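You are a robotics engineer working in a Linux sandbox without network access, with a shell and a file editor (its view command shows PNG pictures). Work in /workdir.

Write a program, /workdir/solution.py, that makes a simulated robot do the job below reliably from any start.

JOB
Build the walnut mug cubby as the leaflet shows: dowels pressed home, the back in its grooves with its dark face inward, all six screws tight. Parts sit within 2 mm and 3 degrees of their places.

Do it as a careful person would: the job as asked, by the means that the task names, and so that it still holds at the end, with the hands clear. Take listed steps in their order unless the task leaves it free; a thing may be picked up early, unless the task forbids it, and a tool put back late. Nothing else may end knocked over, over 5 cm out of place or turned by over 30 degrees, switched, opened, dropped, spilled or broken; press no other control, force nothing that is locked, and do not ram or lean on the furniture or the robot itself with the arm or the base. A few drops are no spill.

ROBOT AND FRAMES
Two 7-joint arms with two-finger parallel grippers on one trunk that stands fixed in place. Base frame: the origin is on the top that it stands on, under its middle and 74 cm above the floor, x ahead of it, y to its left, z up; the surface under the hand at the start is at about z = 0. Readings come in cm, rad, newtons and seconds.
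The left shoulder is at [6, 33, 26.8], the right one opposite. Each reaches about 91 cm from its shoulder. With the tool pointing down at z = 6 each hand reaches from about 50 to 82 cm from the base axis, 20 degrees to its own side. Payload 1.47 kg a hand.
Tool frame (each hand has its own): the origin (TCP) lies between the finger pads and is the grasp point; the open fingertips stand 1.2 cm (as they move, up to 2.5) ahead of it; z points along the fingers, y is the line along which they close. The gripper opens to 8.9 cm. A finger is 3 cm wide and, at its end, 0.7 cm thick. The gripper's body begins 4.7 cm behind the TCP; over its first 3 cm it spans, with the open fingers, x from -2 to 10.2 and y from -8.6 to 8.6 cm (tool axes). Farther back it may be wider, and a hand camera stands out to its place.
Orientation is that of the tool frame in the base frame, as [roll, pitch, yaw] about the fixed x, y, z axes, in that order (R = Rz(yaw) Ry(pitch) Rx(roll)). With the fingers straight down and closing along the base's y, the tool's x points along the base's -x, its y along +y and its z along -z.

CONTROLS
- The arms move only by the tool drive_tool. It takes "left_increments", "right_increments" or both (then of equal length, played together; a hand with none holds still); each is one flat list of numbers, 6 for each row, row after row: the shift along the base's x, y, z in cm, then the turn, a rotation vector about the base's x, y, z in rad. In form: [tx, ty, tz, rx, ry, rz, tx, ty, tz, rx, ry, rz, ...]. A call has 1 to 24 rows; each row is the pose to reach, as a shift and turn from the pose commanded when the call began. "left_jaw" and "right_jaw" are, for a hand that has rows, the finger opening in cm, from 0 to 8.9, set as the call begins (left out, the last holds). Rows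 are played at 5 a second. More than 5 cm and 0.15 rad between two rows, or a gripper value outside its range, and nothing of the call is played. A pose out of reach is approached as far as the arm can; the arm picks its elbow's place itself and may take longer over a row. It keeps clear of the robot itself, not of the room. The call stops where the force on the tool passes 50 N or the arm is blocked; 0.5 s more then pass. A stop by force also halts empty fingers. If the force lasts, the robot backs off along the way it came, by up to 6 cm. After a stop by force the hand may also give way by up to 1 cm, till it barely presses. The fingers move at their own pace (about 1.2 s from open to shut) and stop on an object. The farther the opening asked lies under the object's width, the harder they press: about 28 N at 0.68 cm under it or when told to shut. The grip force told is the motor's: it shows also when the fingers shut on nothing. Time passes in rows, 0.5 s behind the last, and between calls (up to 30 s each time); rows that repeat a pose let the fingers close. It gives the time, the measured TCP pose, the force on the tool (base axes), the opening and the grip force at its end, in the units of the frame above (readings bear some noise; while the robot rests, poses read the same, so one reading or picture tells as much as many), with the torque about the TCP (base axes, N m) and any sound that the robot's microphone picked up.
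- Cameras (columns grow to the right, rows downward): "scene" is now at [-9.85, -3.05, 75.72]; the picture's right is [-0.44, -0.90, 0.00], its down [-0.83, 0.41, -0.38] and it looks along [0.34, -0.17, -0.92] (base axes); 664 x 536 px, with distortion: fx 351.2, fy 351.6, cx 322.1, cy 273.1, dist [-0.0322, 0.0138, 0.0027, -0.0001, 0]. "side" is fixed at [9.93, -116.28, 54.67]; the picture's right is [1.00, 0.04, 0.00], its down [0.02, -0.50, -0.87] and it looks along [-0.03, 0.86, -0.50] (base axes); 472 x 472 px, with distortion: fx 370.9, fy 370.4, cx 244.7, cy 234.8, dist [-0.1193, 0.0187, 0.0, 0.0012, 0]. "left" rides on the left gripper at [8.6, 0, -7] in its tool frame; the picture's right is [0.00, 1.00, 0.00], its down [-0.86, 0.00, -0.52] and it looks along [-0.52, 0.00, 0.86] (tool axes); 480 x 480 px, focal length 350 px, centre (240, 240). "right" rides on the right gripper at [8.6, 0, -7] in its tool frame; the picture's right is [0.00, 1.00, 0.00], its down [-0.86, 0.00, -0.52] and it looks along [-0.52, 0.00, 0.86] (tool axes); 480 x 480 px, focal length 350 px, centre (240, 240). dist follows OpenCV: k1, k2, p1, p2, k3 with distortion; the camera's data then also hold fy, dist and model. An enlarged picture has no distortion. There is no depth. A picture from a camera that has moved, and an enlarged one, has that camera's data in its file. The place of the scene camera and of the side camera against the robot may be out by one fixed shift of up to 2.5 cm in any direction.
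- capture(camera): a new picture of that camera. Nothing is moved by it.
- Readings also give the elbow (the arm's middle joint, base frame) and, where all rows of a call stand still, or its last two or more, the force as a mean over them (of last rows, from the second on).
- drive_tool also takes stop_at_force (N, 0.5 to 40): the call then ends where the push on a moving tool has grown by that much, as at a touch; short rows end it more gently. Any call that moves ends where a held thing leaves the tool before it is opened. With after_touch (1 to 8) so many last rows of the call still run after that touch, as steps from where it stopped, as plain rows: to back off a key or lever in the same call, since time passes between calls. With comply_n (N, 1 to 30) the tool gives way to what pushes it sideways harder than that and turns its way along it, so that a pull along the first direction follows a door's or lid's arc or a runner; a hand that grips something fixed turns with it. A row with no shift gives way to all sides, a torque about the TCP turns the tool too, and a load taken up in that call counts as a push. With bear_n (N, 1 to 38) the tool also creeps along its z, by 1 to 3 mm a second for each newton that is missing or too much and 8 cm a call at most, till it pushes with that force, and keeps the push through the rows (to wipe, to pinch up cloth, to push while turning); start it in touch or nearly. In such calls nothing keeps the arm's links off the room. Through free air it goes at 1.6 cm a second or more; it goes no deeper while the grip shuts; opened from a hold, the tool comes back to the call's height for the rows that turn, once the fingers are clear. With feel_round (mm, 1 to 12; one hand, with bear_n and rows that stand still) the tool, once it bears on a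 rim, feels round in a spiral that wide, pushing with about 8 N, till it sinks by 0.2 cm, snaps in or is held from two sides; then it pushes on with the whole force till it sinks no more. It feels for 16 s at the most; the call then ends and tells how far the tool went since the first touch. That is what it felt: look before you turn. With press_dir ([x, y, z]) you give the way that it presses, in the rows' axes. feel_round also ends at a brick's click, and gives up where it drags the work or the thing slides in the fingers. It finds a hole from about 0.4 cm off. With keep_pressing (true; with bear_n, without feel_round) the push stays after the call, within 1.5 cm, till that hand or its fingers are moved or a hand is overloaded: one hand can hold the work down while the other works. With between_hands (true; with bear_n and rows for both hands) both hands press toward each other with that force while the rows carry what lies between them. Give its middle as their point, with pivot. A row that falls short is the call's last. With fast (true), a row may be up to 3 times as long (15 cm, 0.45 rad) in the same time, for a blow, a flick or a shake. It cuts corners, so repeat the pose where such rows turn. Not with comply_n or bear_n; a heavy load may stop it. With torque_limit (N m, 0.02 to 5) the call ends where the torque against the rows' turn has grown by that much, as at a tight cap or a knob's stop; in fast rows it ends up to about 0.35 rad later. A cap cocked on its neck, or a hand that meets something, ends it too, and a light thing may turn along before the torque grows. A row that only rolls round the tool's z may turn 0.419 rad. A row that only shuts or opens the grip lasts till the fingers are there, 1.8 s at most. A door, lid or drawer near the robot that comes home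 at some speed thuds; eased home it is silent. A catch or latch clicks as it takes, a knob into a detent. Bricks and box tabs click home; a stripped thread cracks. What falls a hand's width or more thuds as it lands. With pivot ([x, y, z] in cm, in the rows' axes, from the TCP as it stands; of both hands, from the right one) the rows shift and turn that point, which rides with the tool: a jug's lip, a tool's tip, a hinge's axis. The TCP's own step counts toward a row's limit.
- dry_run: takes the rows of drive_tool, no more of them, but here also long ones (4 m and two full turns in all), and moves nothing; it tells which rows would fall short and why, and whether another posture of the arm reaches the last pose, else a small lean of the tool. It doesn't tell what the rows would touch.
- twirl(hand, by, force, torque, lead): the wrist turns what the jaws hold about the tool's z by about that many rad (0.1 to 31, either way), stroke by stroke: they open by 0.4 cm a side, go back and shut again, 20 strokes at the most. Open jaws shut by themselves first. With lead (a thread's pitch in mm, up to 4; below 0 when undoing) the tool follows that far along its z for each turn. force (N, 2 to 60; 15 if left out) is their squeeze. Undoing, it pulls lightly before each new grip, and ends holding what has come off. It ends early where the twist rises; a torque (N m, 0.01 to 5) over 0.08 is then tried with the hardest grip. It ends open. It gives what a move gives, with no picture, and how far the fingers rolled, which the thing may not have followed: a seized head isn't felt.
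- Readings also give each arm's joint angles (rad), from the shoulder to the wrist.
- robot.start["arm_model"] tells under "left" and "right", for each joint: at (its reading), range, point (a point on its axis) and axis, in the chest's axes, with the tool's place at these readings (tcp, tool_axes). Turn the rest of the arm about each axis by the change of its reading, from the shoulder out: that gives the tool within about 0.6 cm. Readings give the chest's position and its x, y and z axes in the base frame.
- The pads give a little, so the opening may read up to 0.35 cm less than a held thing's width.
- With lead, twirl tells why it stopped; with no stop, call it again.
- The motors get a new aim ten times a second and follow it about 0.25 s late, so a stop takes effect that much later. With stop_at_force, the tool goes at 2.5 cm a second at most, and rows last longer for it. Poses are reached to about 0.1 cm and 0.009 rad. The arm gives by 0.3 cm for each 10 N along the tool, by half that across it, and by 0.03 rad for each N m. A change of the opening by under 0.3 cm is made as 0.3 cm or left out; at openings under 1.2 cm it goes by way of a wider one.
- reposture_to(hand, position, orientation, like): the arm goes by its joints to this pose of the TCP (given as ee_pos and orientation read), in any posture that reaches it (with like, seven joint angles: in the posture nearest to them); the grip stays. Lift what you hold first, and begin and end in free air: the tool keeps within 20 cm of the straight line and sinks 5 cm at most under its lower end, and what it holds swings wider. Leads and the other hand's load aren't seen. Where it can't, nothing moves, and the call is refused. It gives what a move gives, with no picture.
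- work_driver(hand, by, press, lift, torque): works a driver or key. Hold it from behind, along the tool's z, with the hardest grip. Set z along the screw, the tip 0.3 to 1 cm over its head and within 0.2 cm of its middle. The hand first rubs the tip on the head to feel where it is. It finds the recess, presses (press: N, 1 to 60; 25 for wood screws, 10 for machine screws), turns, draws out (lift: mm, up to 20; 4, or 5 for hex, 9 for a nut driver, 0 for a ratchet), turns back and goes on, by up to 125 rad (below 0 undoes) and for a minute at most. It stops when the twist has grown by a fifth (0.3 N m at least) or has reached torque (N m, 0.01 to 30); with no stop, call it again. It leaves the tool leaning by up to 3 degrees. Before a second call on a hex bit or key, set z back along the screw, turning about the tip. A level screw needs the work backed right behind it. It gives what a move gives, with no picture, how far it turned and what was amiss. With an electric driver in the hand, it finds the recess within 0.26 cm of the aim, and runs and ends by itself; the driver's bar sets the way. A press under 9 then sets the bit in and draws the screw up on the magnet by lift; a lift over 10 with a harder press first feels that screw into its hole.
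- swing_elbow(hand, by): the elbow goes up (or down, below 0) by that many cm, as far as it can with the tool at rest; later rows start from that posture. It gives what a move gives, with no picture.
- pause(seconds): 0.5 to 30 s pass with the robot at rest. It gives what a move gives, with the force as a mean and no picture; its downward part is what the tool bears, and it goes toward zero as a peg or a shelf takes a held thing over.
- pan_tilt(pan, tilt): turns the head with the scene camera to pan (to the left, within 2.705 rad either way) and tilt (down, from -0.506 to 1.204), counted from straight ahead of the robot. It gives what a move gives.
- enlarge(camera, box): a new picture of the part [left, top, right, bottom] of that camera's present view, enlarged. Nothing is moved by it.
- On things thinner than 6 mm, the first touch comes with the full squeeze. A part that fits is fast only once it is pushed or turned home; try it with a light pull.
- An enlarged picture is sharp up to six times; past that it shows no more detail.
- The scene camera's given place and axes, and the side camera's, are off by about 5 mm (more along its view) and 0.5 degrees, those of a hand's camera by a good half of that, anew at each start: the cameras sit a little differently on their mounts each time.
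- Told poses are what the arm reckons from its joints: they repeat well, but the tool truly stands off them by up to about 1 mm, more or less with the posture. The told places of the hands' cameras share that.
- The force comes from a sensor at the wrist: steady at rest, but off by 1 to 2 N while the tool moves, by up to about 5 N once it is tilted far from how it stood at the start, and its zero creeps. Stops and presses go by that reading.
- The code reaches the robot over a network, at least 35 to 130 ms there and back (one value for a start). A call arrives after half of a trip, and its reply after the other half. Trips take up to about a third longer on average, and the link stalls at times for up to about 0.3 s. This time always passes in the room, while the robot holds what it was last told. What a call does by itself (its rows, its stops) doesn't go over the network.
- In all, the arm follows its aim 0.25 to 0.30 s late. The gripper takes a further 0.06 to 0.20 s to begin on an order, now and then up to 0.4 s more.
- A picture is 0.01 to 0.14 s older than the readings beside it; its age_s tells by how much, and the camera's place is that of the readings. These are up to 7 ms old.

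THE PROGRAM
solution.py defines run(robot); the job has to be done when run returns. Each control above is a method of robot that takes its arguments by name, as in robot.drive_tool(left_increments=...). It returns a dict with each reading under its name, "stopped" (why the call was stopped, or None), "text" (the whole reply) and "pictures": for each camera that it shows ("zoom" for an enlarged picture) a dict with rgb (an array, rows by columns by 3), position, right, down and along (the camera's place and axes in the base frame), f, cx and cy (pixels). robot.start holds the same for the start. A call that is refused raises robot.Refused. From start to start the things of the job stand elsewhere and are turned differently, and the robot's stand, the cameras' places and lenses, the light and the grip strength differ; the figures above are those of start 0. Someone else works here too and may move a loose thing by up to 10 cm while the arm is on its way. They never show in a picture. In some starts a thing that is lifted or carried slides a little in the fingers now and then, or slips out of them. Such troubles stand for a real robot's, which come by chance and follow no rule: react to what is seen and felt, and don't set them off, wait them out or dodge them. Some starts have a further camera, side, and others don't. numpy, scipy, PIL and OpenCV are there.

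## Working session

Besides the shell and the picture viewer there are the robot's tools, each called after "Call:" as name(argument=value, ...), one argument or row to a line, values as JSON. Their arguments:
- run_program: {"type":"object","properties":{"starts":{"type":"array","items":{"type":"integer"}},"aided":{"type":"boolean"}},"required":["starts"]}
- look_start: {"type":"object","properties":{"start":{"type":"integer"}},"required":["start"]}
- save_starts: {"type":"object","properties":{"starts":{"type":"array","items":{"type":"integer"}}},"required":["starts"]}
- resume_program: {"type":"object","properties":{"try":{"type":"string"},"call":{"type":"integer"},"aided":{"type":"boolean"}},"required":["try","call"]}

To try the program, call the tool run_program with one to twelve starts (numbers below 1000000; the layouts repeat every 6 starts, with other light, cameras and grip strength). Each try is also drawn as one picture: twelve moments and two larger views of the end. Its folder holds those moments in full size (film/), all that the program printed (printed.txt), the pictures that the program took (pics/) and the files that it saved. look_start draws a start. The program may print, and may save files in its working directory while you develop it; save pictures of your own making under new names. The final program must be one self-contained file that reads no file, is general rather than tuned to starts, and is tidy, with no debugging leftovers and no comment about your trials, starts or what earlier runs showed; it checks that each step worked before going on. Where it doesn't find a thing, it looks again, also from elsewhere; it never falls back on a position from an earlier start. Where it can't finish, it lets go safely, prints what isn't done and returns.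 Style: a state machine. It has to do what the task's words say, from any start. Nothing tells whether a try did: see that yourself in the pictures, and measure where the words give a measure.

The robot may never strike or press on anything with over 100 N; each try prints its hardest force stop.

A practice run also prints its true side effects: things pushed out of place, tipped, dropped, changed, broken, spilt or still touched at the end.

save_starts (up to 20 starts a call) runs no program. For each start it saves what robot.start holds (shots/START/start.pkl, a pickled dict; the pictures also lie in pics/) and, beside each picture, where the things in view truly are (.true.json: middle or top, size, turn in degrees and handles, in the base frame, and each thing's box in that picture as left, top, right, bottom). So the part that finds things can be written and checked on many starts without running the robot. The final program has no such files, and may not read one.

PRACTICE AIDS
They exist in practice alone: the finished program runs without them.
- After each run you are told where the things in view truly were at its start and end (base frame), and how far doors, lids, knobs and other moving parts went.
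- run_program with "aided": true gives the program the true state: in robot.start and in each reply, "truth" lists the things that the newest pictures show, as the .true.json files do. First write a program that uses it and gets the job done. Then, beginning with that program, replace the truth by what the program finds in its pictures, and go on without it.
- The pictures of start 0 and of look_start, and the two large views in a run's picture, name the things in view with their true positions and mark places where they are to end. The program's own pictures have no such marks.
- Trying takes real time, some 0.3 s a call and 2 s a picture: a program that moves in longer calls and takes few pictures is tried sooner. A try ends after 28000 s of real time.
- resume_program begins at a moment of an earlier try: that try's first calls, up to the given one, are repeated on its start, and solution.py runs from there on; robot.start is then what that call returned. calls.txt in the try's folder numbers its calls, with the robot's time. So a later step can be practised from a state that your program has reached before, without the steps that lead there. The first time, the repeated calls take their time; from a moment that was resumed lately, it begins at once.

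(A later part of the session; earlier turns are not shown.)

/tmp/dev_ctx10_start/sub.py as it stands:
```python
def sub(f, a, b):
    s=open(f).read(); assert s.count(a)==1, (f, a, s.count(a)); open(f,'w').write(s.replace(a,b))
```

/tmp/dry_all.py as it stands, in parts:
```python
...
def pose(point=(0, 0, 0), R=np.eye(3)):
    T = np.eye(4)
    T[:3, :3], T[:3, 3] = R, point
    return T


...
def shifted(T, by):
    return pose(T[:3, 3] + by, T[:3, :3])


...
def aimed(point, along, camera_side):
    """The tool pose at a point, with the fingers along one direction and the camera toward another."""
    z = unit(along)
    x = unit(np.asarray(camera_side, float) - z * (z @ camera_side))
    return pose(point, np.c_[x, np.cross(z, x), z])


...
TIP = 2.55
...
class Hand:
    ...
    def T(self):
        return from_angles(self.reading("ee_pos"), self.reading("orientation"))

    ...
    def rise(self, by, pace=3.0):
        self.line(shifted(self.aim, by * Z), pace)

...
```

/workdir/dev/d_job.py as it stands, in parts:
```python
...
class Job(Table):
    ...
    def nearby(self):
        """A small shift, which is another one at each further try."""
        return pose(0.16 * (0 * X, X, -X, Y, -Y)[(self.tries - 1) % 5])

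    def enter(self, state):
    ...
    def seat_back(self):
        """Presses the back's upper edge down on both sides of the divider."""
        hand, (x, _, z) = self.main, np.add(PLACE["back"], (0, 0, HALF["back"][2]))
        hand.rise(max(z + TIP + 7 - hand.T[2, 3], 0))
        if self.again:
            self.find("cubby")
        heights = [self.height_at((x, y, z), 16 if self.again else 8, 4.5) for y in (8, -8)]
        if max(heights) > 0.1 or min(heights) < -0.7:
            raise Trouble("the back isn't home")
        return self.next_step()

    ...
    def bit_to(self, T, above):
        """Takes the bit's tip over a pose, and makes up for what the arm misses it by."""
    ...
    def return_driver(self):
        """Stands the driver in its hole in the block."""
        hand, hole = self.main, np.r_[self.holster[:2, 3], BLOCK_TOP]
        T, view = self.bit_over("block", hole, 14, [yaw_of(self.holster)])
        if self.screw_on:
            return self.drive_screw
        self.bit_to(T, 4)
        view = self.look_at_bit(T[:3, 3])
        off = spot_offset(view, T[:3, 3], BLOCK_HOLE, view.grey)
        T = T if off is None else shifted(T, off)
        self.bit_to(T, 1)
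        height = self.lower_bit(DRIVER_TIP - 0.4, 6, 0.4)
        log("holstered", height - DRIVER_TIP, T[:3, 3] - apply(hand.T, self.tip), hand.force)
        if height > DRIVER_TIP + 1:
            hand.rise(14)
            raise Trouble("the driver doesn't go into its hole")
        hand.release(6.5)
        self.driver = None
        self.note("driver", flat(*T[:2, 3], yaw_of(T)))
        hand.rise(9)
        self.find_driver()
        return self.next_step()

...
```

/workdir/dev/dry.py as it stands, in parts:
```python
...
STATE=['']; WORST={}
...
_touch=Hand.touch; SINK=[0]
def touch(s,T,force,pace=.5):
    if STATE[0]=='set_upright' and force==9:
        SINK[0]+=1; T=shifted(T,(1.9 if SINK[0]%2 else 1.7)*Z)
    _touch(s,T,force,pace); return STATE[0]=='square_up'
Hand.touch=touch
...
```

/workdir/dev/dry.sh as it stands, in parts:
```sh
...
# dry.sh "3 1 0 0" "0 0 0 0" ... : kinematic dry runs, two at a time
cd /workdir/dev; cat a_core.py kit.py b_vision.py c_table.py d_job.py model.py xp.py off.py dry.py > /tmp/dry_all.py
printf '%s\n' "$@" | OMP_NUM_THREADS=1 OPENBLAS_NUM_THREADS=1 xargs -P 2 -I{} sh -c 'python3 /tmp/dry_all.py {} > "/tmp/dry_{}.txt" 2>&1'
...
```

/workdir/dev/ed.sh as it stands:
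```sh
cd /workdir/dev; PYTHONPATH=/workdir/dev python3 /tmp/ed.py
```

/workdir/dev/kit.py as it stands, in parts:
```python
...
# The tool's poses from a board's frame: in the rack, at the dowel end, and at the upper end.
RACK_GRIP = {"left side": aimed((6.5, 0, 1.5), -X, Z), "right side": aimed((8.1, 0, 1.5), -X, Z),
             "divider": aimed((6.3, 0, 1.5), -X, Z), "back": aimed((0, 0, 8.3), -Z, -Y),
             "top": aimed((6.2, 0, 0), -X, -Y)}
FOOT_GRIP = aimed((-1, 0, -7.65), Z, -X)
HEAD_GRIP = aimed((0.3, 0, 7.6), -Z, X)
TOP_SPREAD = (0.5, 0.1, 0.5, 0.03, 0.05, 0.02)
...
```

```bash
cd /workdir/dev; cat > /tmp/ed.py <<'EOF'
from sub import sub
sub("kit.py", '''RACK_GRIP = {"left side": aimed((6.5, 0, 1.5), -X, Z), "right side": aimed((8.1, 0, 1.5), -X, Z),
             "divider": aimed((6.3, 0, 1.5), -X, Z), "back": aimed((0, 0, 8.3), -Z, -Y),
             "top": aimed((6.2, 0, 0), -X, -Y)}
''', '''# The grips are deep, but for that of the right side, where the taller back next to it is in the gripper's way.
RACK_GRIP = {"left side": aimed((5.0, 0, 1.5), -X, Z), "right side": aimed((8.1, 0, 1.5), -X, Z),
             "divider": aimed((4.4, 0, 1.5), -X, Z), "back": aimed((0, 0, 6.5), -Z, -Y),
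             "top": aimed((5.0, 0, 0), -X, -Y)}
''')
sub("kit.py", "HEAD_GRIP = aimed((0.3, 0, 7.6), -Z, X)", "HEAD_GRIP = aimed((0.3, 0, 6.7), -Z, X)")
sub("d_job.py", "hand.rise(max(z + TIP + 7 - hand.T[2, 3], 0))", "hand.rise(max(z + TIP + 9 - hand.T[2, 3], 0))")
sub("d_job.py", "16 if self.again else 8, 4.5) for y", "16 if self.again else 8, 6.5) for y")
sub("d_job.py", '''        """A small shift, which is another one at each further try."""
        return pose(0.16 * (0 * X, X, -X, Y, -Y)[(self.tries - 1) % 5])
''', '''        """No shift for the first two tries, and after those a small one, which is another one each time."""
        return pose(0.16 * (0 * X, 0 * X, X, -X, Y, -Y)[(self.tries - 1) % 6])
''')
sub("d_job.py", '''        self.bit_to(T, 1)
        height''', '''        self.bit_to(T @ self.nearby, 1)
        height''')
sub("dry.py", '''    _touch(s,T,force,pace); return''', '''    if STATE[0]=='seat_back': T=shifted(T,0.7*Z)
    _touch(s,T,force,pace); return''')
EOF
./ed.sh; ./dry.sh "5 0.5 -0.5 3" "0 0 0 0" "3 -0.7 0.7 -4" "2 0 0 0" | grep -v pick
```

```text
== 5 0.5 -0.5 3
cubby (28.54 23.54 0.00 | 7.50)
   top grip 0 [-9.3    0.899]
The cubby is built.
layout 5 calls 673 rows 3637 repostures 86 cpu 110 {}
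== 0 0 0 0
cubby (27.00 -25.00 0.00 | -5.50)
   top grip 0 [-9.3    0.934]
The cubby is built.
layout 0 calls 683 rows 3922 repostures 85 cpu 129 {}
== 3 -0.7 0.7 -4
cubby (25.73 26.62 0.00 | 2.00)
   top grip 0 [-9.3    0.995]
The cubby is built.
layout 3 calls 701 rows 3639 repostures 96 cpu 130 {'lay_top': (np.float64(0.7), 'right')}
== 2 0 0 0
cubby (28.50 24.00 0.00 | 4.00)
   top grip 0 [-9.3   0.96]
The cubby is built.
layout 2 calls 675 rows 3693 repostures 85 cpu 121 {'fetch_screw': (np.float64(0.3), 'left')}
```

```bash
cd /workdir/dev; ls; cat mk.sh; cat brief.sh; diff <(python3 strip.py /tmp/final_b.py >/dev/null; cat /tmp/final_b.py) old/final_a.py; md5sum /workdir/solution.py old/final_a.py
```

```text
a_core.py
b_vision.py
brief.sh
c_table.py
d_job.py
dry.py
dry.sh
e1.py
ed.sh
hop.py
hop.sh
kit.py
last.sh
lastv.py
mk.sh
model.py
mont.py
off.py
old
strip.py
sub.py
t.py
t.sh
t2.py
t3.py
t4.py
up.txt
xp.py
#!/bin/bash
cd /workdir/dev; cat a_core.py kit.py b_vision.py c_table.py d_job.py model.py xp.py "$@" > /workdir/solution.py
#!/bin/bash
# brief.sh [run] : the notable lines of a try
cd /workdir/runs; d=$(ls -d ${1:-[0-9]}*|tail -1); echo $d
grep -E 'TROUBLE|REFUSED|STOP|SOUND|sweep|felt|search' $d/log.txt | grep -vE '^\[2[0-9] [0-9]*\] search|STOP work_driver' | cut -c1-${2:-200} | head -40
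grep STATE $d/log.txt | tail -1; tail -4 $d/printed.txt | cut -c1-300
644,647c644,646
< # The grips are deep, but for that of the right side, where the taller back next to it is in the gripper's way.
< RACK_GRIP = {"left side": aimed((5.0, 0, 1.5), -X, Z), "right side": aimed((8.1, 0, 1.5), -X, Z),
<              "divider": aimed((4.4, 0, 1.5), -X, Z), "back": aimed((0, 0, 6.5), -Z, -Y),
<              "top": aimed((5.0, 0, 0), -X, -Y)}
---
> RACK_GRIP = {"left side": aimed((6.5, 0, 1.5), -X, Z), "right side": aimed((8.1, 0, 1.5), -X, Z),
>              "divider": aimed((6.3, 0, 1.5), -X, Z), "back": aimed((0, 0, 8.3), -Z, -Y),
>              "top": aimed((6.2, 0, 0), -X, -Y)}
649c648
< HEAD_GRIP = aimed((0.3, 0, 6.7), -Z, X)
---
> HEAD_GRIP = aimed((0.3, 0, 7.6), -Z, X)
1301,1302c1300,1301
<         """No shift for the first two tries, and after those a small one, which is another one each time."""
<         return pose(0.16 * (0 * X, 0 * X, X, -X, Y, -Y)[(self.tries - 1) % 6])
---
>         """A small shift, which is another one at each further try."""
>         return pose(0.16 * (0 * X, X, -X, Y, -Y)[(self.tries - 1) % 5])
1687c1686
<         hand.rise(max(z + TIP + 9 - hand.T[2, 3], 0))
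---
>         hand.rise(max(z + TIP + 7 - hand.T[2, 3], 0))
1690c1689
<         heights = [self.height_at((x, y, z), 16 if self.again else 8, 6.5) for y in (8, -8)]
---
>         heights = [self.height_at((x, y, z), 16 if self.again else 8, 4.5) for y in (8, -8)]
1973c1972
<         self.bit_to(T @ self.nearby, 1)
---
>         self.bit_to(T, 1)
fa57747da09cb917e999e29e07307932  /workdir/solution.py
fa57747da09cb917e999e29e07307932  old/final_a.py
```

```bash
cd /workdir/dev; ./mk.sh; python3 -c "import ast;ast.parse(open('/workdir/solution.py').read())"; wc -l /workdir/solution.py
```

```text
2188 /workdir/solution.py
```

Call:
run_program(
  starts=[72,61,75,76,77,78,79,80,81,82,83,84],
)

```text
start 72: the program ran to its end; ended at 2258 s after 1176 calls; force stops 0; side effects: none; picture: runs/075_start72/film.png
truly, at the start (base frame, cm): cubby bottom middle [20.5, -34.8, 0.8], turned -89.0 degrees; cubby side middle [26.2, 17.7, 8.3], turned 8.0 degrees; cubby side middle [27.8, 6.8, 8.3], turned 8.0 degrees; cubby divider middle [27.0, 12.2, 7.7], turned 8.0 degrees; cubby back middle [28.6, 1.6, 10.5], turned 8.0 degrees; cubby top middle [25.4, 23.6, 8.3], turned 8.0 degrees; wooden dowel middle [8.0, -61.6, 3.0], turned -119.0 degrees; wooden dowel middle [2.1, -72.1, 3.0], turned -119.0 degrees; wood screw middle [10.6, -63.1, 2.3], turned -119.0 degrees; wood screw middle [9.2, -65.7, 2.3], turned -119.0 degrees; wooden dowel middle [7.7, -68.3, 3.0], turned -119.0 degrees; electric cross screwdriver middle [30.9, -74.3, 15.9], turned -90.0 degrees; cross screwdriver middle [31.0, -65.9, 10.1], turned -90.0 degrees; way bar (green end pushed in: it drives in; red: o middle [30.4, -74.3, 10.8], slid to 0.5 (shut -0.5, open 0.5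); tool block middle [31.0, -70.0, 3.5], turned -90.0 degrees; screw stand middle [5.6, -68.9, 1.6], turned -119.0 degrees
truly, at the end (base frame, cm): cubby bottom middle [27.3, -23.2, 0.8], turned -93.0 degrees; cubby side middle [28.2, -7.0, 10.8], turned 96.0 degrees; cubby side middle [26.3, -39.4, 10.8], turned -102.0 degrees; cubby divider middle [26.6, -23.1, 10.8], turned 112.0 degrees; cubby back middle [33.9, -23.5, 10.7], turned -93.0 degrees; cubby top middle [27.3, -23.1, 20.7], turned -93.0 degrees; wood screw middle [29.8, -39.6, 19.7], turned 52.0 degrees; wooden dowel middle [22.5, -22.9, 2.0], turned 23.0 degrees; wood screw middle [21.5, -39.1, 19.7], turned -103.0 degrees; wood screw middle [22.5, -22.9, 19.7], turned 42.0 degrees; wood screw middle [30.8, -23.4, 19.7], turned 105.0 degrees; cross screwdriver middle [31.0, -65.6, 10.1], turned -90.0 degrees; leaflet middle [50.6, -36.3, 13.3], turned -83.0 degrees
truly, parts that move: way bar (green end pushed in: it drives in; red: o slides from -5 (shut) to 5 (open) mm: 5 at the start, 5 to 5 on the way, 5 at the end; electric cross screwdriver shaft turns from 0 (shut) to 360 (open) degrees: 0.4 at the start, -23635.9 to 0.4 on the way, -23635.9 at the end
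The cubby is built.

start 61: the program ran to its end; ended at 941 s after 560 calls; force stops 0; side effects: none; picture: runs/075_start61/film.png
truly, at the start (base frame, cm): cubby bottom middle [22.3, 27.4, 0.8], turned -90.0 degrees; cubby side middle [26.8, 73.3, 8.3], turned 5.0 degrees; cubby side middle [27.8, 62.3, 8.3], turned 5.0 degrees; cubby divider middle [27.3, 67.8, 7.7], turned 5.0 degrees; cubby back middle [28.3, 57.1, 10.5], turned 5.0 degrees; cubby top middle [26.2, 79.2, 8.3], turned 5.0 degrees; cross screwdriver middle [31.0, -5.9, 10.1], turned -90.0 degrees; leaflet middle [58.1, 22.5, 13.3], turned -99.0 degrees; electric cross screwdriver middle [30.9, -14.3, 15.9], turned -90.0 degrees; way bar (green end pushed in: it drives in; red: o middle [30.4, -14.3, 10.8], slid to 0.5 (shut -0.5, open 0.5); tool block middle [31.0, -10.0, 3.5], turned -90.0 degrees; board holder middle [27.3, 68.3, 2.0], turned -85.0 degrees
truly, at the end (base frame, cm): cubby bottom middle [28.2, 23.8, 0.8], turned -89.0 degrees; cubby side middle [27.9, 40.0, 10.8], turned 164.0 degrees; cubby side middle [28.5, 7.6, 10.8], turned -140.0 degrees; cubby divider middle [27.9, 62.8, 7.5], turned 5.0 degrees; cubby back middle [28.4, 56.4, 10.4], turned 5.0 degrees; cubby top middle [26.2, 79.2, 8.3], turned 5.0 degrees; wooden dowel middle [32.0, 7.6, 2.0], turned -60.0 degrees
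truly, parts that move: way bar (green end pushed in: it drives in; red: o slides from -5 (shut) to 5 (open) mm: 5 at the start, 5 to 5 on the way, 5 at the end
lift_board: what the left hand held has slipped out
fetch_board: the divider isn't seen in the rack
fetch_board: the divider isn't seen in the rack
fetch_board: the divider isn't seen in the rack
fetch_board: the divider isn't seen in the rack
fetch_board: the divider isn't seen in the rack
Not done: 0 dowels and 6 screws; boards not in place: divider, back, top.

start 75: the program ran to its end; ended at 2256 s after 1133 calls; force stops 0; side effects: none; picture: runs/075_start75/film.png
truly, at the start (base frame, cm): cubby bottom middle [21.6, 31.3, 0.8], turned -94.0 degrees; cubby side middle [27.6, 71.5, 8.3], turned 9.0 degrees; cubby side middle [29.3, 60.6, 8.3], turned 9.0 degrees; cubby divider middle [28.5, 66.0, 7.7], turned 9.0 degrees; cubby back middle [30.2, 55.4, 10.5], turned 9.0 degrees; cubby top middle [26.7, 77.4, 8.3], turned 9.0 degrees; cross screwdriver middle [31.0, -5.9, 10.1], turned -90.0 degrees; electric cross screwdriver middle [30.9, -14.3, 15.9], turned -90.0 degrees; way bar (green end pushed in: it drives in; red: o middle [30.4, -14.3, 10.8], slid to 0.5 (shut -0.5, open 0.5); leaflet middle [48.5, 24.2, 13.3], turned -81.0 degrees; board holder middle [28.4, 66.5, 2.0], turned -81.0 degrees; tool block middle [31.0, -10.0, 3.5], turned -90.0 degrees; electric cross screwdriver shaft middle [31.0, -14.3, 5.5], turned to -0.0 degrees (shut 0.0, open 360.0); screw stand middle [12.1, 0.2, 1.6], turned -67.0 degrees
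truly, at the end (base frame, cm): cubby bottom middle [25.7, 25.9, 0.8], turned -87.0 degrees; cubby side middle [24.8, 42.1, 10.8], turned 112.0 degrees; cubby side middle [26.6, 9.8, 10.8], turned -112.0 degrees; cubby divider middle [25.0, 25.9, 10.8], turned -65.0 degrees; cubby back middle [32.2, 26.3, 10.7], turned -87.0 degrees; cubby top middle [25.7, 26.0, 20.7], turned -87.0 degrees
truly, parts that move: way bar (green end pushed in: it drives in; red: o slides from -5 (shut) to 5 (open) mm: 5 at the start, 5 to 5 on the way, 5 at the end; electric cross screwdriver shaft turns from 0 (shut) to 360 (open) degrees: -0 at the start, -25650.5 to 1.5 on the way, -25650.3 at the end
The cubby is built.

start 76: the program ran to its end; ended at 2300 s after 1124 calls; force stops 1, the hardest at 50 N; side effects: none; picture: runs/075_start76/film.png
truly, at the start (base frame, cm): cubby bottom middle [23.8, 29.5, 0.8], turned -89.0 degrees; cubby side middle [21.8, 70.6, 8.3], turned 8.0 degrees; cubby side middle [23.3, 59.7, 8.3], turned 8.0 degrees; cubby divider middle [22.5, 65.1, 7.7], turned 8.0 degrees; cubby back middle [24.0, 54.4, 10.5], turned 8.0 degrees; cubby top middle [21.0, 76.5, 8.3], turned 8.0 degrees; wooden dowel middle [10.8, -1.3, 3.0], turned -104.0 degrees; wooden dowel middle [8.6, -10.0, 3.0], turned -104.0 degrees; wooden dowel middle [7.8, -12.9, 3.0], turned -104.0 degrees; wooden dowel middle [13.0, -4.9, 3.0], turned -104.0 degrees; wooden dowel middle [12.2, -7.8, 3.0], turned -104.0 degrees; cross screwdriver middle [31.0, -5.9, 10.1], turned -90.0 degrees; electric cross screwdriver middle [30.9, -14.3, 15.9], turned -90.0 degrees; way bar (green end pushed in: it drives in; red: o middle [30.4, -14.3, 10.8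], slid to 0.5 (shut -0.5, open 0.5); tool block middle [31.0, -10.0, 3.5], turned -90.0 degrees; electric cross screwdriver shaft middle [31.0, -14.3, 5.5], turned to -0.0 degrees (shut 0.0, open 360.0)
truly, at the end (base frame, cm): cubby bottom middle [28.3, 24.8, 0.8], turned -90.0 degrees; cubby side middle [28.3, 41.0, 10.8], turned 93.0 degrees; cubby side middle [28.2, 8.6, 10.8], turned -93.0 degrees; cubby divider middle [27.6, 24.8, 10.8], turned -78.0 degrees; cubby back middle [34.8, 24.8, 10.7], turned -90.0 degrees; cubby top middle [28.3, 24.8, 20.7], turned -90.0 degrees
truly, parts that move: way bar (green end pushed in: it drives in; red: o slides from -5 (shut) to 5 (open) mm: 5 at the start, 5 to 5 on the way, 5 at the end; electric cross screwdriver shaft turns from 0 (shut) to 360 (open) degrees: -0 at the start, -25338.5 to 1.2 on the way, -25338.5 at the end
The cubby is built.

start 77: the program ran to its end; ended at 2216 s after 1142 calls; force stops 0; side effects: none; picture: runs/075_start77/film.png
truly, at the start (base frame, cm): cubby bottom middle [21.4, 25.7, 0.8], turned -96.0 degrees; cubby side middle [24.2, 73.5, 8.3], turned 17.0 degrees; cubby side middle [27.3, 63.0, 8.3], turned 17.0 degrees; cubby divider middle [25.8, 68.2, 7.7], turned 17.0 degrees; cubby back middle [28.9, 57.9, 10.5], turned 17.0 degrees; cubby top middle [22.5, 79.3, 8.3], turned 17.0 degrees; wooden dowel middle [11.6, -2.9, 3.0], turned -82.0 degrees; wooden dowel middle [12.0, -5.9, 3.0], turned -82.0 degrees; wooden dowel middle [13.3, -14.8, 3.0], turned -82.0 degrees; wooden dowel middle [13.8, -17.8, 3.0], turned -82.0 degrees; wooden dowel middle [15.4, -8.4, 3.0], turned -82.0 degrees; wooden dowel middle [15.9, -11.4, 3.0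], turned -82.0 degrees; cross screwdriver middle [31.0, -5.9, 10.1], turned -90.0 degrees; electric cross screwdriver middle [30.9, -14.3, 15.9], turned -90.0 degrees; way bar (green end pushed in: it drives in; red: o middle [30.4, -14.3, 10.8], slid to 0.5 (shut -0.5, open 0.5); tool block middle [31.0, -10.0, 3.5], turned -90.0 degrees
truly, at the end (base frame, cm): cubby bottom middle [27.7, 23.5, 0.8], turned -88.0 degrees; cubby side middle [27.1, 39.7, 10.8], turned 94.0 degrees; cubby side middle [28.2, 7.3, 10.8], turned -89.0 degrees; cubby divider middle [27.0, 23.5, 10.8], turned -80.0 degrees; cubby back middle [34.2, 23.8, 10.7], turned -88.0 degrees; cubby top middle [27.7, 23.6, 20.7], turned -88.0 degrees; wooden dowel middle [22.3, 39.6, 2.0], turned 36.0 degrees; wooden dowel middle [30.6, 39.9, 2.0], turned -1.0 degrees; wooden dowel middle [22.9, 23.4, 2.0], turned -24.0 degrees; wooden dowel middle [31.2, 23.7, 2.0], turned -29.0 degrees; wooden dowel middle [23.4, 7.2, 2.0], turned -31.0 degrees; wooden dowel middle [31.7, 7.5, 2.0], turned -57.0 degrees
truly, parts that move: way bar (green end pushed in: it drives in; red: o slides from -5 (shut) to 5 (open) mm: 5 at the start, 5 to 5 on the way, 5 at the end; electric cross screwdriver shaft turns from 0 (shut) to 360 (open) degrees: -0 at the start, -25437.8 to 0.4 on the way, -25437.8 at the end
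The cubby is built.

start 78: the program ran to its end; ended at 2306 s after 1164 calls; force stops 0; side effects: none; picture: runs/075_start78/film.png
truly, at the start (base frame, cm): cubby bottom middle [20.5, -34.8, 0.8], turned -89.0 degrees; cubby side middle [26.2, 17.7, 8.3], turned 8.0 degrees; cubby side middle [27.8, 6.8, 8.3], turned 8.0 degrees; cubby divider middle [27.0, 12.3, 7.7], turned 8.0 degrees; cubby back middle [28.6, 1.6, 10.5], turned 8.0 degrees; cubby top middle [25.4, 23.6, 8.3], turned 8.0 degrees; wooden dowel middle [8.0, -61.6, 3.0], turned -119.0 degrees; wooden dowel middle [2.1, -72.1, 3.0], turned -119.0 degrees; wooden dowel middle [0.6, -74.7, 3.0], turned -119.0 degrees; wood screw middle [10.6, -63.1, 2.3], turned -119.0 degrees; wood screw middle [9.2, -65.7, 2.3], turned -119.0 degrees; electric cross screwdriver middle [30.9, -74.3, 15.9], turned -90.0 degrees; cross screwdriver middle [31.0, -65.9, 10.1], turned -90.0 degrees; way bar (green end pushed in: it drives in; red: o middle [30.4, -74.3, 10.8], slid to 0.5 (shut -0.5, open 0.5); tool block middle [31.0, -70.0, 3.5], turned -90.0 degrees; screw stand middle [5.6, -68.9, 1.6], turned -119.0 degrees
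truly, at the end (base frame, cm): cubby bottom middle [26.7, -22.5, 0.8], turned -93.0 degrees; cubby side middle [27.7, -6.3, 10.8], turned 90.0 degrees; cubby side middle [25.8, -38.6, 10.8], turned -98.0 degrees; cubby divider middle [26.1, -22.4, 10.8], turned 127.0 degrees; cubby back middle [33.3, -22.9, 10.7], turned -93.0 degrees; cubby top middle [26.7, -22.4, 20.7], turned -93.0 degrees; wood screw middle [29.3, -38.9, 19.7], turned 43.0 degrees; wood screw middle [21.0, -38.4, 19.7], turned 34.0 degrees; wooden dowel middle [21.9, -22.2, 2.0], turned 28.0 degrees; wooden dowel middle [30.2, -22.7, 2.0], turned 57.0 degrees; wood screw middle [21.9, -22.2, 19.7], turned -40.0 degrees; wood screw middle [30.2, -22.7, 19.7], turned 5.0 degrees; cross screwdriver middle [31.0, -65.9, 10.1], turned -90.0 degrees; leaflet middle [50.6, -36.3, 13.3], turned -83.0 degrees
truly, parts that move: way bar (green end pushed in: it drives in; red: o slides from -5 (shut) to 5 (open) mm: 5 at the start, 5 to 5 on the way, 5 at the end; electric cross screwdriver shaft turns from 0 (shut) to 360 (open) degrees: 0.1 at the start, -22925.4 to 0.1 on the way, -22925.3 at the end
The cubby is built.

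start 79: the program ran to its end; ended at 2187 s after 1100 calls; force stops 0; side effects: none; picture: runs/075_start79/film.png
truly, at the start (base frame, cm): cubby bottom middle [22.3, 27.4, 0.8], turned -90.0 degrees; cubby side middle [26.8, 73.3, 8.3], turned 5.0 degrees; cubby side middle [27.8, 62.3, 8.3], turned 5.0 degrees; cubby divider middle [27.3, 67.8, 7.7], turned 5.0 degrees; cubby back middle [28.3, 57.1, 10.5], turned 5.0 degrees; cubby top middle [26.2, 79.2, 8.3], turned 5.0 degrees; wooden dowel middle [8.1, -9.9, 3.0], turned -95.0 degrees; wooden dowel middle [7.8, -12.9, 3.0], turned -95.0 degrees; cross screwdriver middle [31.0, -5.9, 10.1], turned -90.0 degrees; electric cross screwdriver middle [30.9, -14.3, 15.9], turned -90.0 degrees; way bar (green end pushed in: it drives in; red: o middle [30.4, -14.3, 10.8], slid to 0.5 (shut -0.5, open 0.5); leaflet middle [58.1, 22.5, 13.3], turned -99.0 degrees; tool block middle [31.0, -10.0, 3.5], turned -90.0 degrees; board holder middle [27.3, 68.3, 2.0], turned -85.0 degrees
truly, at the end (base frame, cm): cubby bottom middle [27.6, 23.7, 0.8], turned -89.0 degrees; cubby side middle [27.3, 39.9, 10.8], turned -83.0 degrees; cubby side middle [27.9, 7.5, 10.8], turned 118.0 degrees; cubby divider middle [27.0, 23.7, 10.8], turned 161.0 degrees; cubby back middle [34.2, 23.9, 10.7], turned -89.0 degrees; cubby top middle [27.6, 23.7, 20.7], turned -89.0 degrees; wooden dowel middle [22.8, 23.7, 2.0], turned -30.0 degrees; wooden dowel middle [31.1, 23.8, 2.0], turned -119.0 degrees
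truly, parts that move: way bar (green end pushed in: it drives in; red: o slides from -5 (shut) to 5 (open) mm: 5 at the start, 5 to 5 on the way, 5 at the end; electric cross screwdriver shaft turns from 0 (shut) to 360 (open) degrees: -0 at the start, -27212.9 to -0 on the way, -27212.7 at the end
The cubby is built.

start 80: the program ran to its end; ended at 2359 s after 1245 calls; force stops 0; side effects: none; picture: runs/075_start80/film.png
truly, at the start (base frame, cm): cubby bottom middle [24.1, 23.8, 0.8], turned -78.0 degrees; cubby side middle [19.7, 73.4, 8.3], turned 7.0 degrees; cubby side middle [21.0, 62.5, 8.3], turned 7.0 degrees; cubby divider middle [20.3, 67.9, 7.7], turned 7.0 degrees; cubby back middle [21.6, 57.3, 10.5], turned 7.0 degrees; cubby top middle [19.0, 79.4, 8.3], turned 7.0 degrees; cross screwdriver middle [31.0, -10.9, 10.1], turned -90.0 degrees; electric cross screwdriver middle [30.9, -19.3, 15.9], turned -90.0 degrees; leaflet middle [51.7, 23.5, 13.3], turned -81.0 degrees; way bar (green end pushed in: it drives in; red: o middle [30.4, -19.3, 10.8], slid to 0.5 (shut -0.5, open 0.5); board holder middle [20.3, 68.4, 2.0], turned -83.0 degrees; tool block middle [31.0, -15.0, 3.5], turned -90.0 degrees
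truly, at the end (base frame, cm): cubby bottom middle [27.9, 24.3, 0.8], turned -83.0 degrees; cubby side middle [26.0, 40.4, 10.8], turned -74.0 degrees; cubby side middle [29.8, 8.2, 10.8], turned -97.0 degrees; cubby divider middle [27.3, 24.2, 10.8], turned -128.0 degrees; cubby back middle [34.4, 25.1, 10.7], turned -83.0 degrees; cubby top middle [27.9, 24.3, 20.7], turned -83.0 degrees
truly, parts that move: way bar (green end pushed in: it drives in; red: o slides from -5 (shut) to 5 (open) mm: 5 at the start, 5 to 5 on the way, 5 at the end; electric cross screwdriver shaft turns from 0 (shut) to 360 (open) degrees: -0.8 at the start, -24936.2 to -0.8 on the way, -24936.2 at the end
return_driver: the driver doesn't go into its hole
return_driver: the driver doesn't go into its hole
The cubby is built.

start 81: the program ran to its end; ended at 2256 s after 1209 calls; force stops 0; side effects: none; picture: runs/075_start81/film.png
truly, at the start (base frame, cm): cubby bottom middle [21.6, 31.3, 0.8], turned -94.0 degrees; cubby side middle [27.6, 71.5, 8.3], turned 9.0 degrees; cubby side middle [29.3, 60.6, 8.3], turned 9.0 degrees; cubby divider middle [28.5, 66.0, 7.7], turned 9.0 degrees; cubby back middle [30.2, 55.4, 10.5], turned 9.0 degrees; cubby top middle [26.7, 77.4, 8.3], turned 9.0 degrees; cross screwdriver middle [31.0, -5.9, 10.1], turned -90.0 degrees; electric cross screwdriver middle [30.9, -14.3, 15.9], turned -90.0 degrees; leaflet middle [48.5, 24.2, 13.3], turned -81.0 degrees; way bar (green end pushed in: it drives in; red: o middle [30.4, -14.3, 10.8], slid to 0.5 (shut -0.5, open 0.5); tool block middle [31.0, -10.0, 3.5], turned -90.0 degrees; electric cross screwdriver shaft middle [31.0, -14.3, 5.5], turned to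 -0.0 degrees (shut 0.0, open 360.0); board holder middle [28.4, 66.5, 2.0], turned -81.0 degrees; screw stand middle [12.1, 0.2, 1.6], turned -67.0 degrees
truly, at the end (base frame, cm): cubby bottom middle [26.9, 25.1, 0.8], turned -87.0 degrees; cubby side middle [26.1, 41.3, 10.8], turned 60.0 degrees; cubby side middle [27.8, 8.9, 10.8], turned -100.0 degrees; cubby divider middle [26.3, 25.0, 10.8], turned -119.0 degrees; cubby back middle [33.5, 25.5, 10.7], turned -87.0 degrees; cubby top middle [26.9, 25.1, 20.7], turned -87.0 degrees
truly, parts that move: way bar (green end pushed in: it drives in; red: o slides from -5 (shut) to 5 (open) mm: 5 at the start, 5 to 5 on the way, 5 at the end; electric cross screwdriver shaft turns from 0 (shut) to 360 (open) degrees: -0 at the start, -24446.1 to 0.8 on the way, -24446.1 at the end
The cubby is built.

start 82: the program ran to its end; ended at 2317 s after 1125 calls; force stops 2, the hardest at 50 N; side effects: none; picture: runs/075_start82/film.png
truly, at the start (base frame, cm): cubby bottom middle [23.8, 29.5, 0.8], turned -89.0 degrees; cubby side middle [21.8, 70.6, 8.3], turned 8.0 degrees; cubby side middle [23.3, 59.7, 8.3], turned 8.0 degrees; cubby divider middle [22.5, 65.1, 7.7], turned 8.0 degrees; cubby back middle [24.0, 54.4, 10.5], turned 8.0 degrees; cubby top middle [21.0, 76.5, 8.3], turned 8.0 degrees; wooden dowel middle [8.6, -10.0, 3.0], turned -104.0 degrees; wooden dowel middle [7.8, -12.9, 3.0], turned -104.0 degrees; cross screwdriver middle [31.0, -5.9, 10.1], turned -90.0 degrees; electric cross screwdriver middle [30.9, -14.3, 15.9], turned -90.0 degrees; way bar (green end pushed in: it drives in; red: o middle [30.4, -14.3, 10.8], slid to 0.5 (shut -0.5, open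 0.5); tool block middle [31.0, -10.0, 3.5], turned -90.0 degrees; leaflet middle [57.6, 38.8, 13.3], turned -92.0 degrees; board holder middle [22.5, 65.6, 2.0], turned -82.0 degrees; screw stand middle [11.2, -6.0, 1.6], turned -104.0 degrees
truly, at the end (base frame, cm): cubby bottom middle [27.9, 24.0, 0.8], turned -87.0 degrees; cubby side middle [27.0, 40.2, 10.8], turned 95.0 degrees; cubby side middle [28.7, 7.8, 10.8], turned -90.0 degrees; cubby divider middle [27.2, 24.0, 10.8], turned -132.0 degrees; cubby back middle [34.4, 24.4, 10.7], turned -87.0 degrees; cubby top middle [27.9, 24.0, 20.7], turned -87.0 degrees; wooden dowel middle [31.3, 24.2, 2.0], turned -114.0 degrees
truly, parts that move: way bar (green end pushed in: it drives in; red: o slides from -5 (shut) to 5 (open) mm: 5 at the start, 5 to 5 on the way, 5 at the end; electric cross screwdriver shaft turns from 0 (shut) to 360 (open) degrees: -0.2 at the start, -25377.2 to -0.2 on the way, -25377.2 at the end
The cubby is built.

start 83: the program ran to its end; ended at 2284 s after 1181 calls; force stops 1, the hardest at 50 N; side effects: none; picture: runs/075_start83/film.png
truly, at the start (base frame, cm): cubby bottom middle [21.4, 25.7, 0.8], turned -96.0 degrees; cubby side middle [24.2, 73.5, 8.3], turned 17.0 degrees; cubby side middle [27.4, 63.0, 8.3], turned 17.0 degrees; cubby divider middle [25.8, 68.2, 7.7], turned 17.0 degrees; cubby back middle [28.9, 57.9, 10.5], turned 17.0 degrees; cubby top middle [22.5, 79.3, 8.3], turned 17.0 degrees; wooden dowel middle [11.6, -2.9, 3.0], turned -82.0 degrees; wooden dowel middle [12.0, -5.9, 3.0], turned -82.0 degrees; wooden dowel middle [13.3, -14.8, 3.0], turned -82.0 degrees; wooden dowel middle [13.8, -17.8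, 3.0], turned -82.0 degrees; wooden dowel middle [15.4, -8.4, 3.0], turned -82.0 degrees; wooden dowel middle [15.9, -11.4, 3.0], turned -82.0 degrees; cross screwdriver middle [31.0, -5.9, 10.1], turned -90.0 degrees; electric cross screwdriver middle [30.9, -14.3, 15.9], turned -90.0 degrees; way bar (green end pushed in: it drives in; red: o middle [30.4, -14.3, 10.8], slid to 0.5 (shut -0.5, open 0.5); leaflet middle [54.7, 22.4, 13.3], turned -106.0 degrees
truly, at the end (base frame, cm): cubby bottom middle [27.6, 24.5, 0.8], turned -84.0 degrees; cubby side middle [26.0, 40.6, 10.8], turned -69.0 degrees; cubby side middle [29.3, 8.3, 10.8], turned -98.0 degrees; cubby divider middle [27.0, 24.4, 10.8], turned -132.0 degrees; cubby back middle [34.1, 25.1, 10.7], turned -84.0 degrees; cubby top middle [27.6, 24.4, 20.7], turned -84.0 degrees; wooden dowel middle [21.2, 40.1, 2.0], turned 28.0 degrees; wooden dowel middle [29.5, 40.9, 2.0], turned 6.0 degrees; wooden dowel middle [22.8, 24.0, 2.0], turned -26.0 degrees; wooden dowel middle [31.1, 24.8, 2.0], turned -22.0 degrees; wooden dowel middle [24.5, 7.9, 2.0], turned -22.0 degrees; wooden dowel middle [32.7, 8.7, 2.0], turned -60.0 degrees
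truly, parts that move: way bar (green end pushed in: it drives in; red: o slides from -5 (shut) to 5 (open) mm: 5 at the start, 5 to 5 on the way, 5 at the end; electric cross screwdriver shaft turns from 0 (shut) to 360 (open) degrees: -1073.8 at the start, -24719.5 to -1073.8 on the way, -24719.5 at the end
press_dowel: the left hand was stopped: stopped in row 1 (left hand): the force on the tool passed its limit at 50 N (the readings are from after the stop); the commanded pose is now the measured one
The cubby is built.

start 84: the program ran to its end; ended at 561 s after 317 calls; force stops 0; side effects: none; picture: runs/075_start84/film.png
truly, at the start (base frame, cm): cubby bottom middle [20.5, -34.8, 0.8], turned -89.0 degrees; cubby side middle [26.2, 17.7, 8.3], turned 8.0 degrees; cubby side middle [27.8, 6.8, 8.3], turned 8.0 degrees; cubby divider middle [27.0, 12.2, 7.7], turned 8.0 degrees; cubby back middle [28.6, 1.6, 10.5], turned 8.0 degrees; cubby top middle [25.4, 23.6, 8.3], turned 8.0 degrees; wooden dowel middle [8.0, -61.6, 3.0], turned -119.0 degrees; wooden dowel middle [6.5, -64.2, 3.0], turned -119.0 degrees; wooden dowel middle [2.1, -72.1, 3.0], turned -119.0 degrees; wooden dowel middle [0.6, -74.7, 3.0], turned -119.0 degrees; wood screw middle [10.6, -63.1, 2.3], turned -119.0 degrees; wood screw middle [9.2, -65.7, 2.3], turned -119.0 degrees; wooden dowel middle [7.7, -68.3, 3.0], turned -119.0 degrees; wooden dowel middle [6.2, -70.9, 3.0], turned -119.0 degrees; electric cross screwdriver middle [30.9, -74.3, 15.9], turned -90.0 degrees; cross screwdriver middle [31.0, -65.9, 10.1], turned -90.0 degrees
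truly, at the end (base frame, cm): cubby bottom middle [33.2, -29.2, 0.8], turned -82.0 degrees; cubby side middle [30.9, -13.2, 10.8], turned -172.0 degrees; cubby side middle [28.2, 7.2, 8.3], turned 9.0 degrees; cubby divider middle [27.3, 12.6, 7.7], turned 9.0 degrees; cubby back middle [29.0, 2.2, 10.4], turned 10.0 degrees; cubby top middle [25.4, 24.0, 8.3], turned 9.0 degrees; wooden dowel middle [34.3, -12.6, 2.0], turned 39.0 degrees; wooden dowel middle [30.8, -45.9, 2.2], turned -22.0 degrees; wooden dowel middle [6.2, -70.9, 3.0], turned -120.0 degrees; cross screwdriver middle [31.0, -65.9, 10.1], turned -90.0 degrees
truly, parts that move: way bar (green end pushed in: it drives in; red: o slides from -5 (shut) to 5 (open) mm: 5 at the start, 5 to 5 on the way, 5 at the end
set_dowel: the dowel doesn't find its hole
set_dowel: what the right hand held has slipped out
Not done: 4 dowels and 6 screws; boards not in place: right side, divider, back, top.
```

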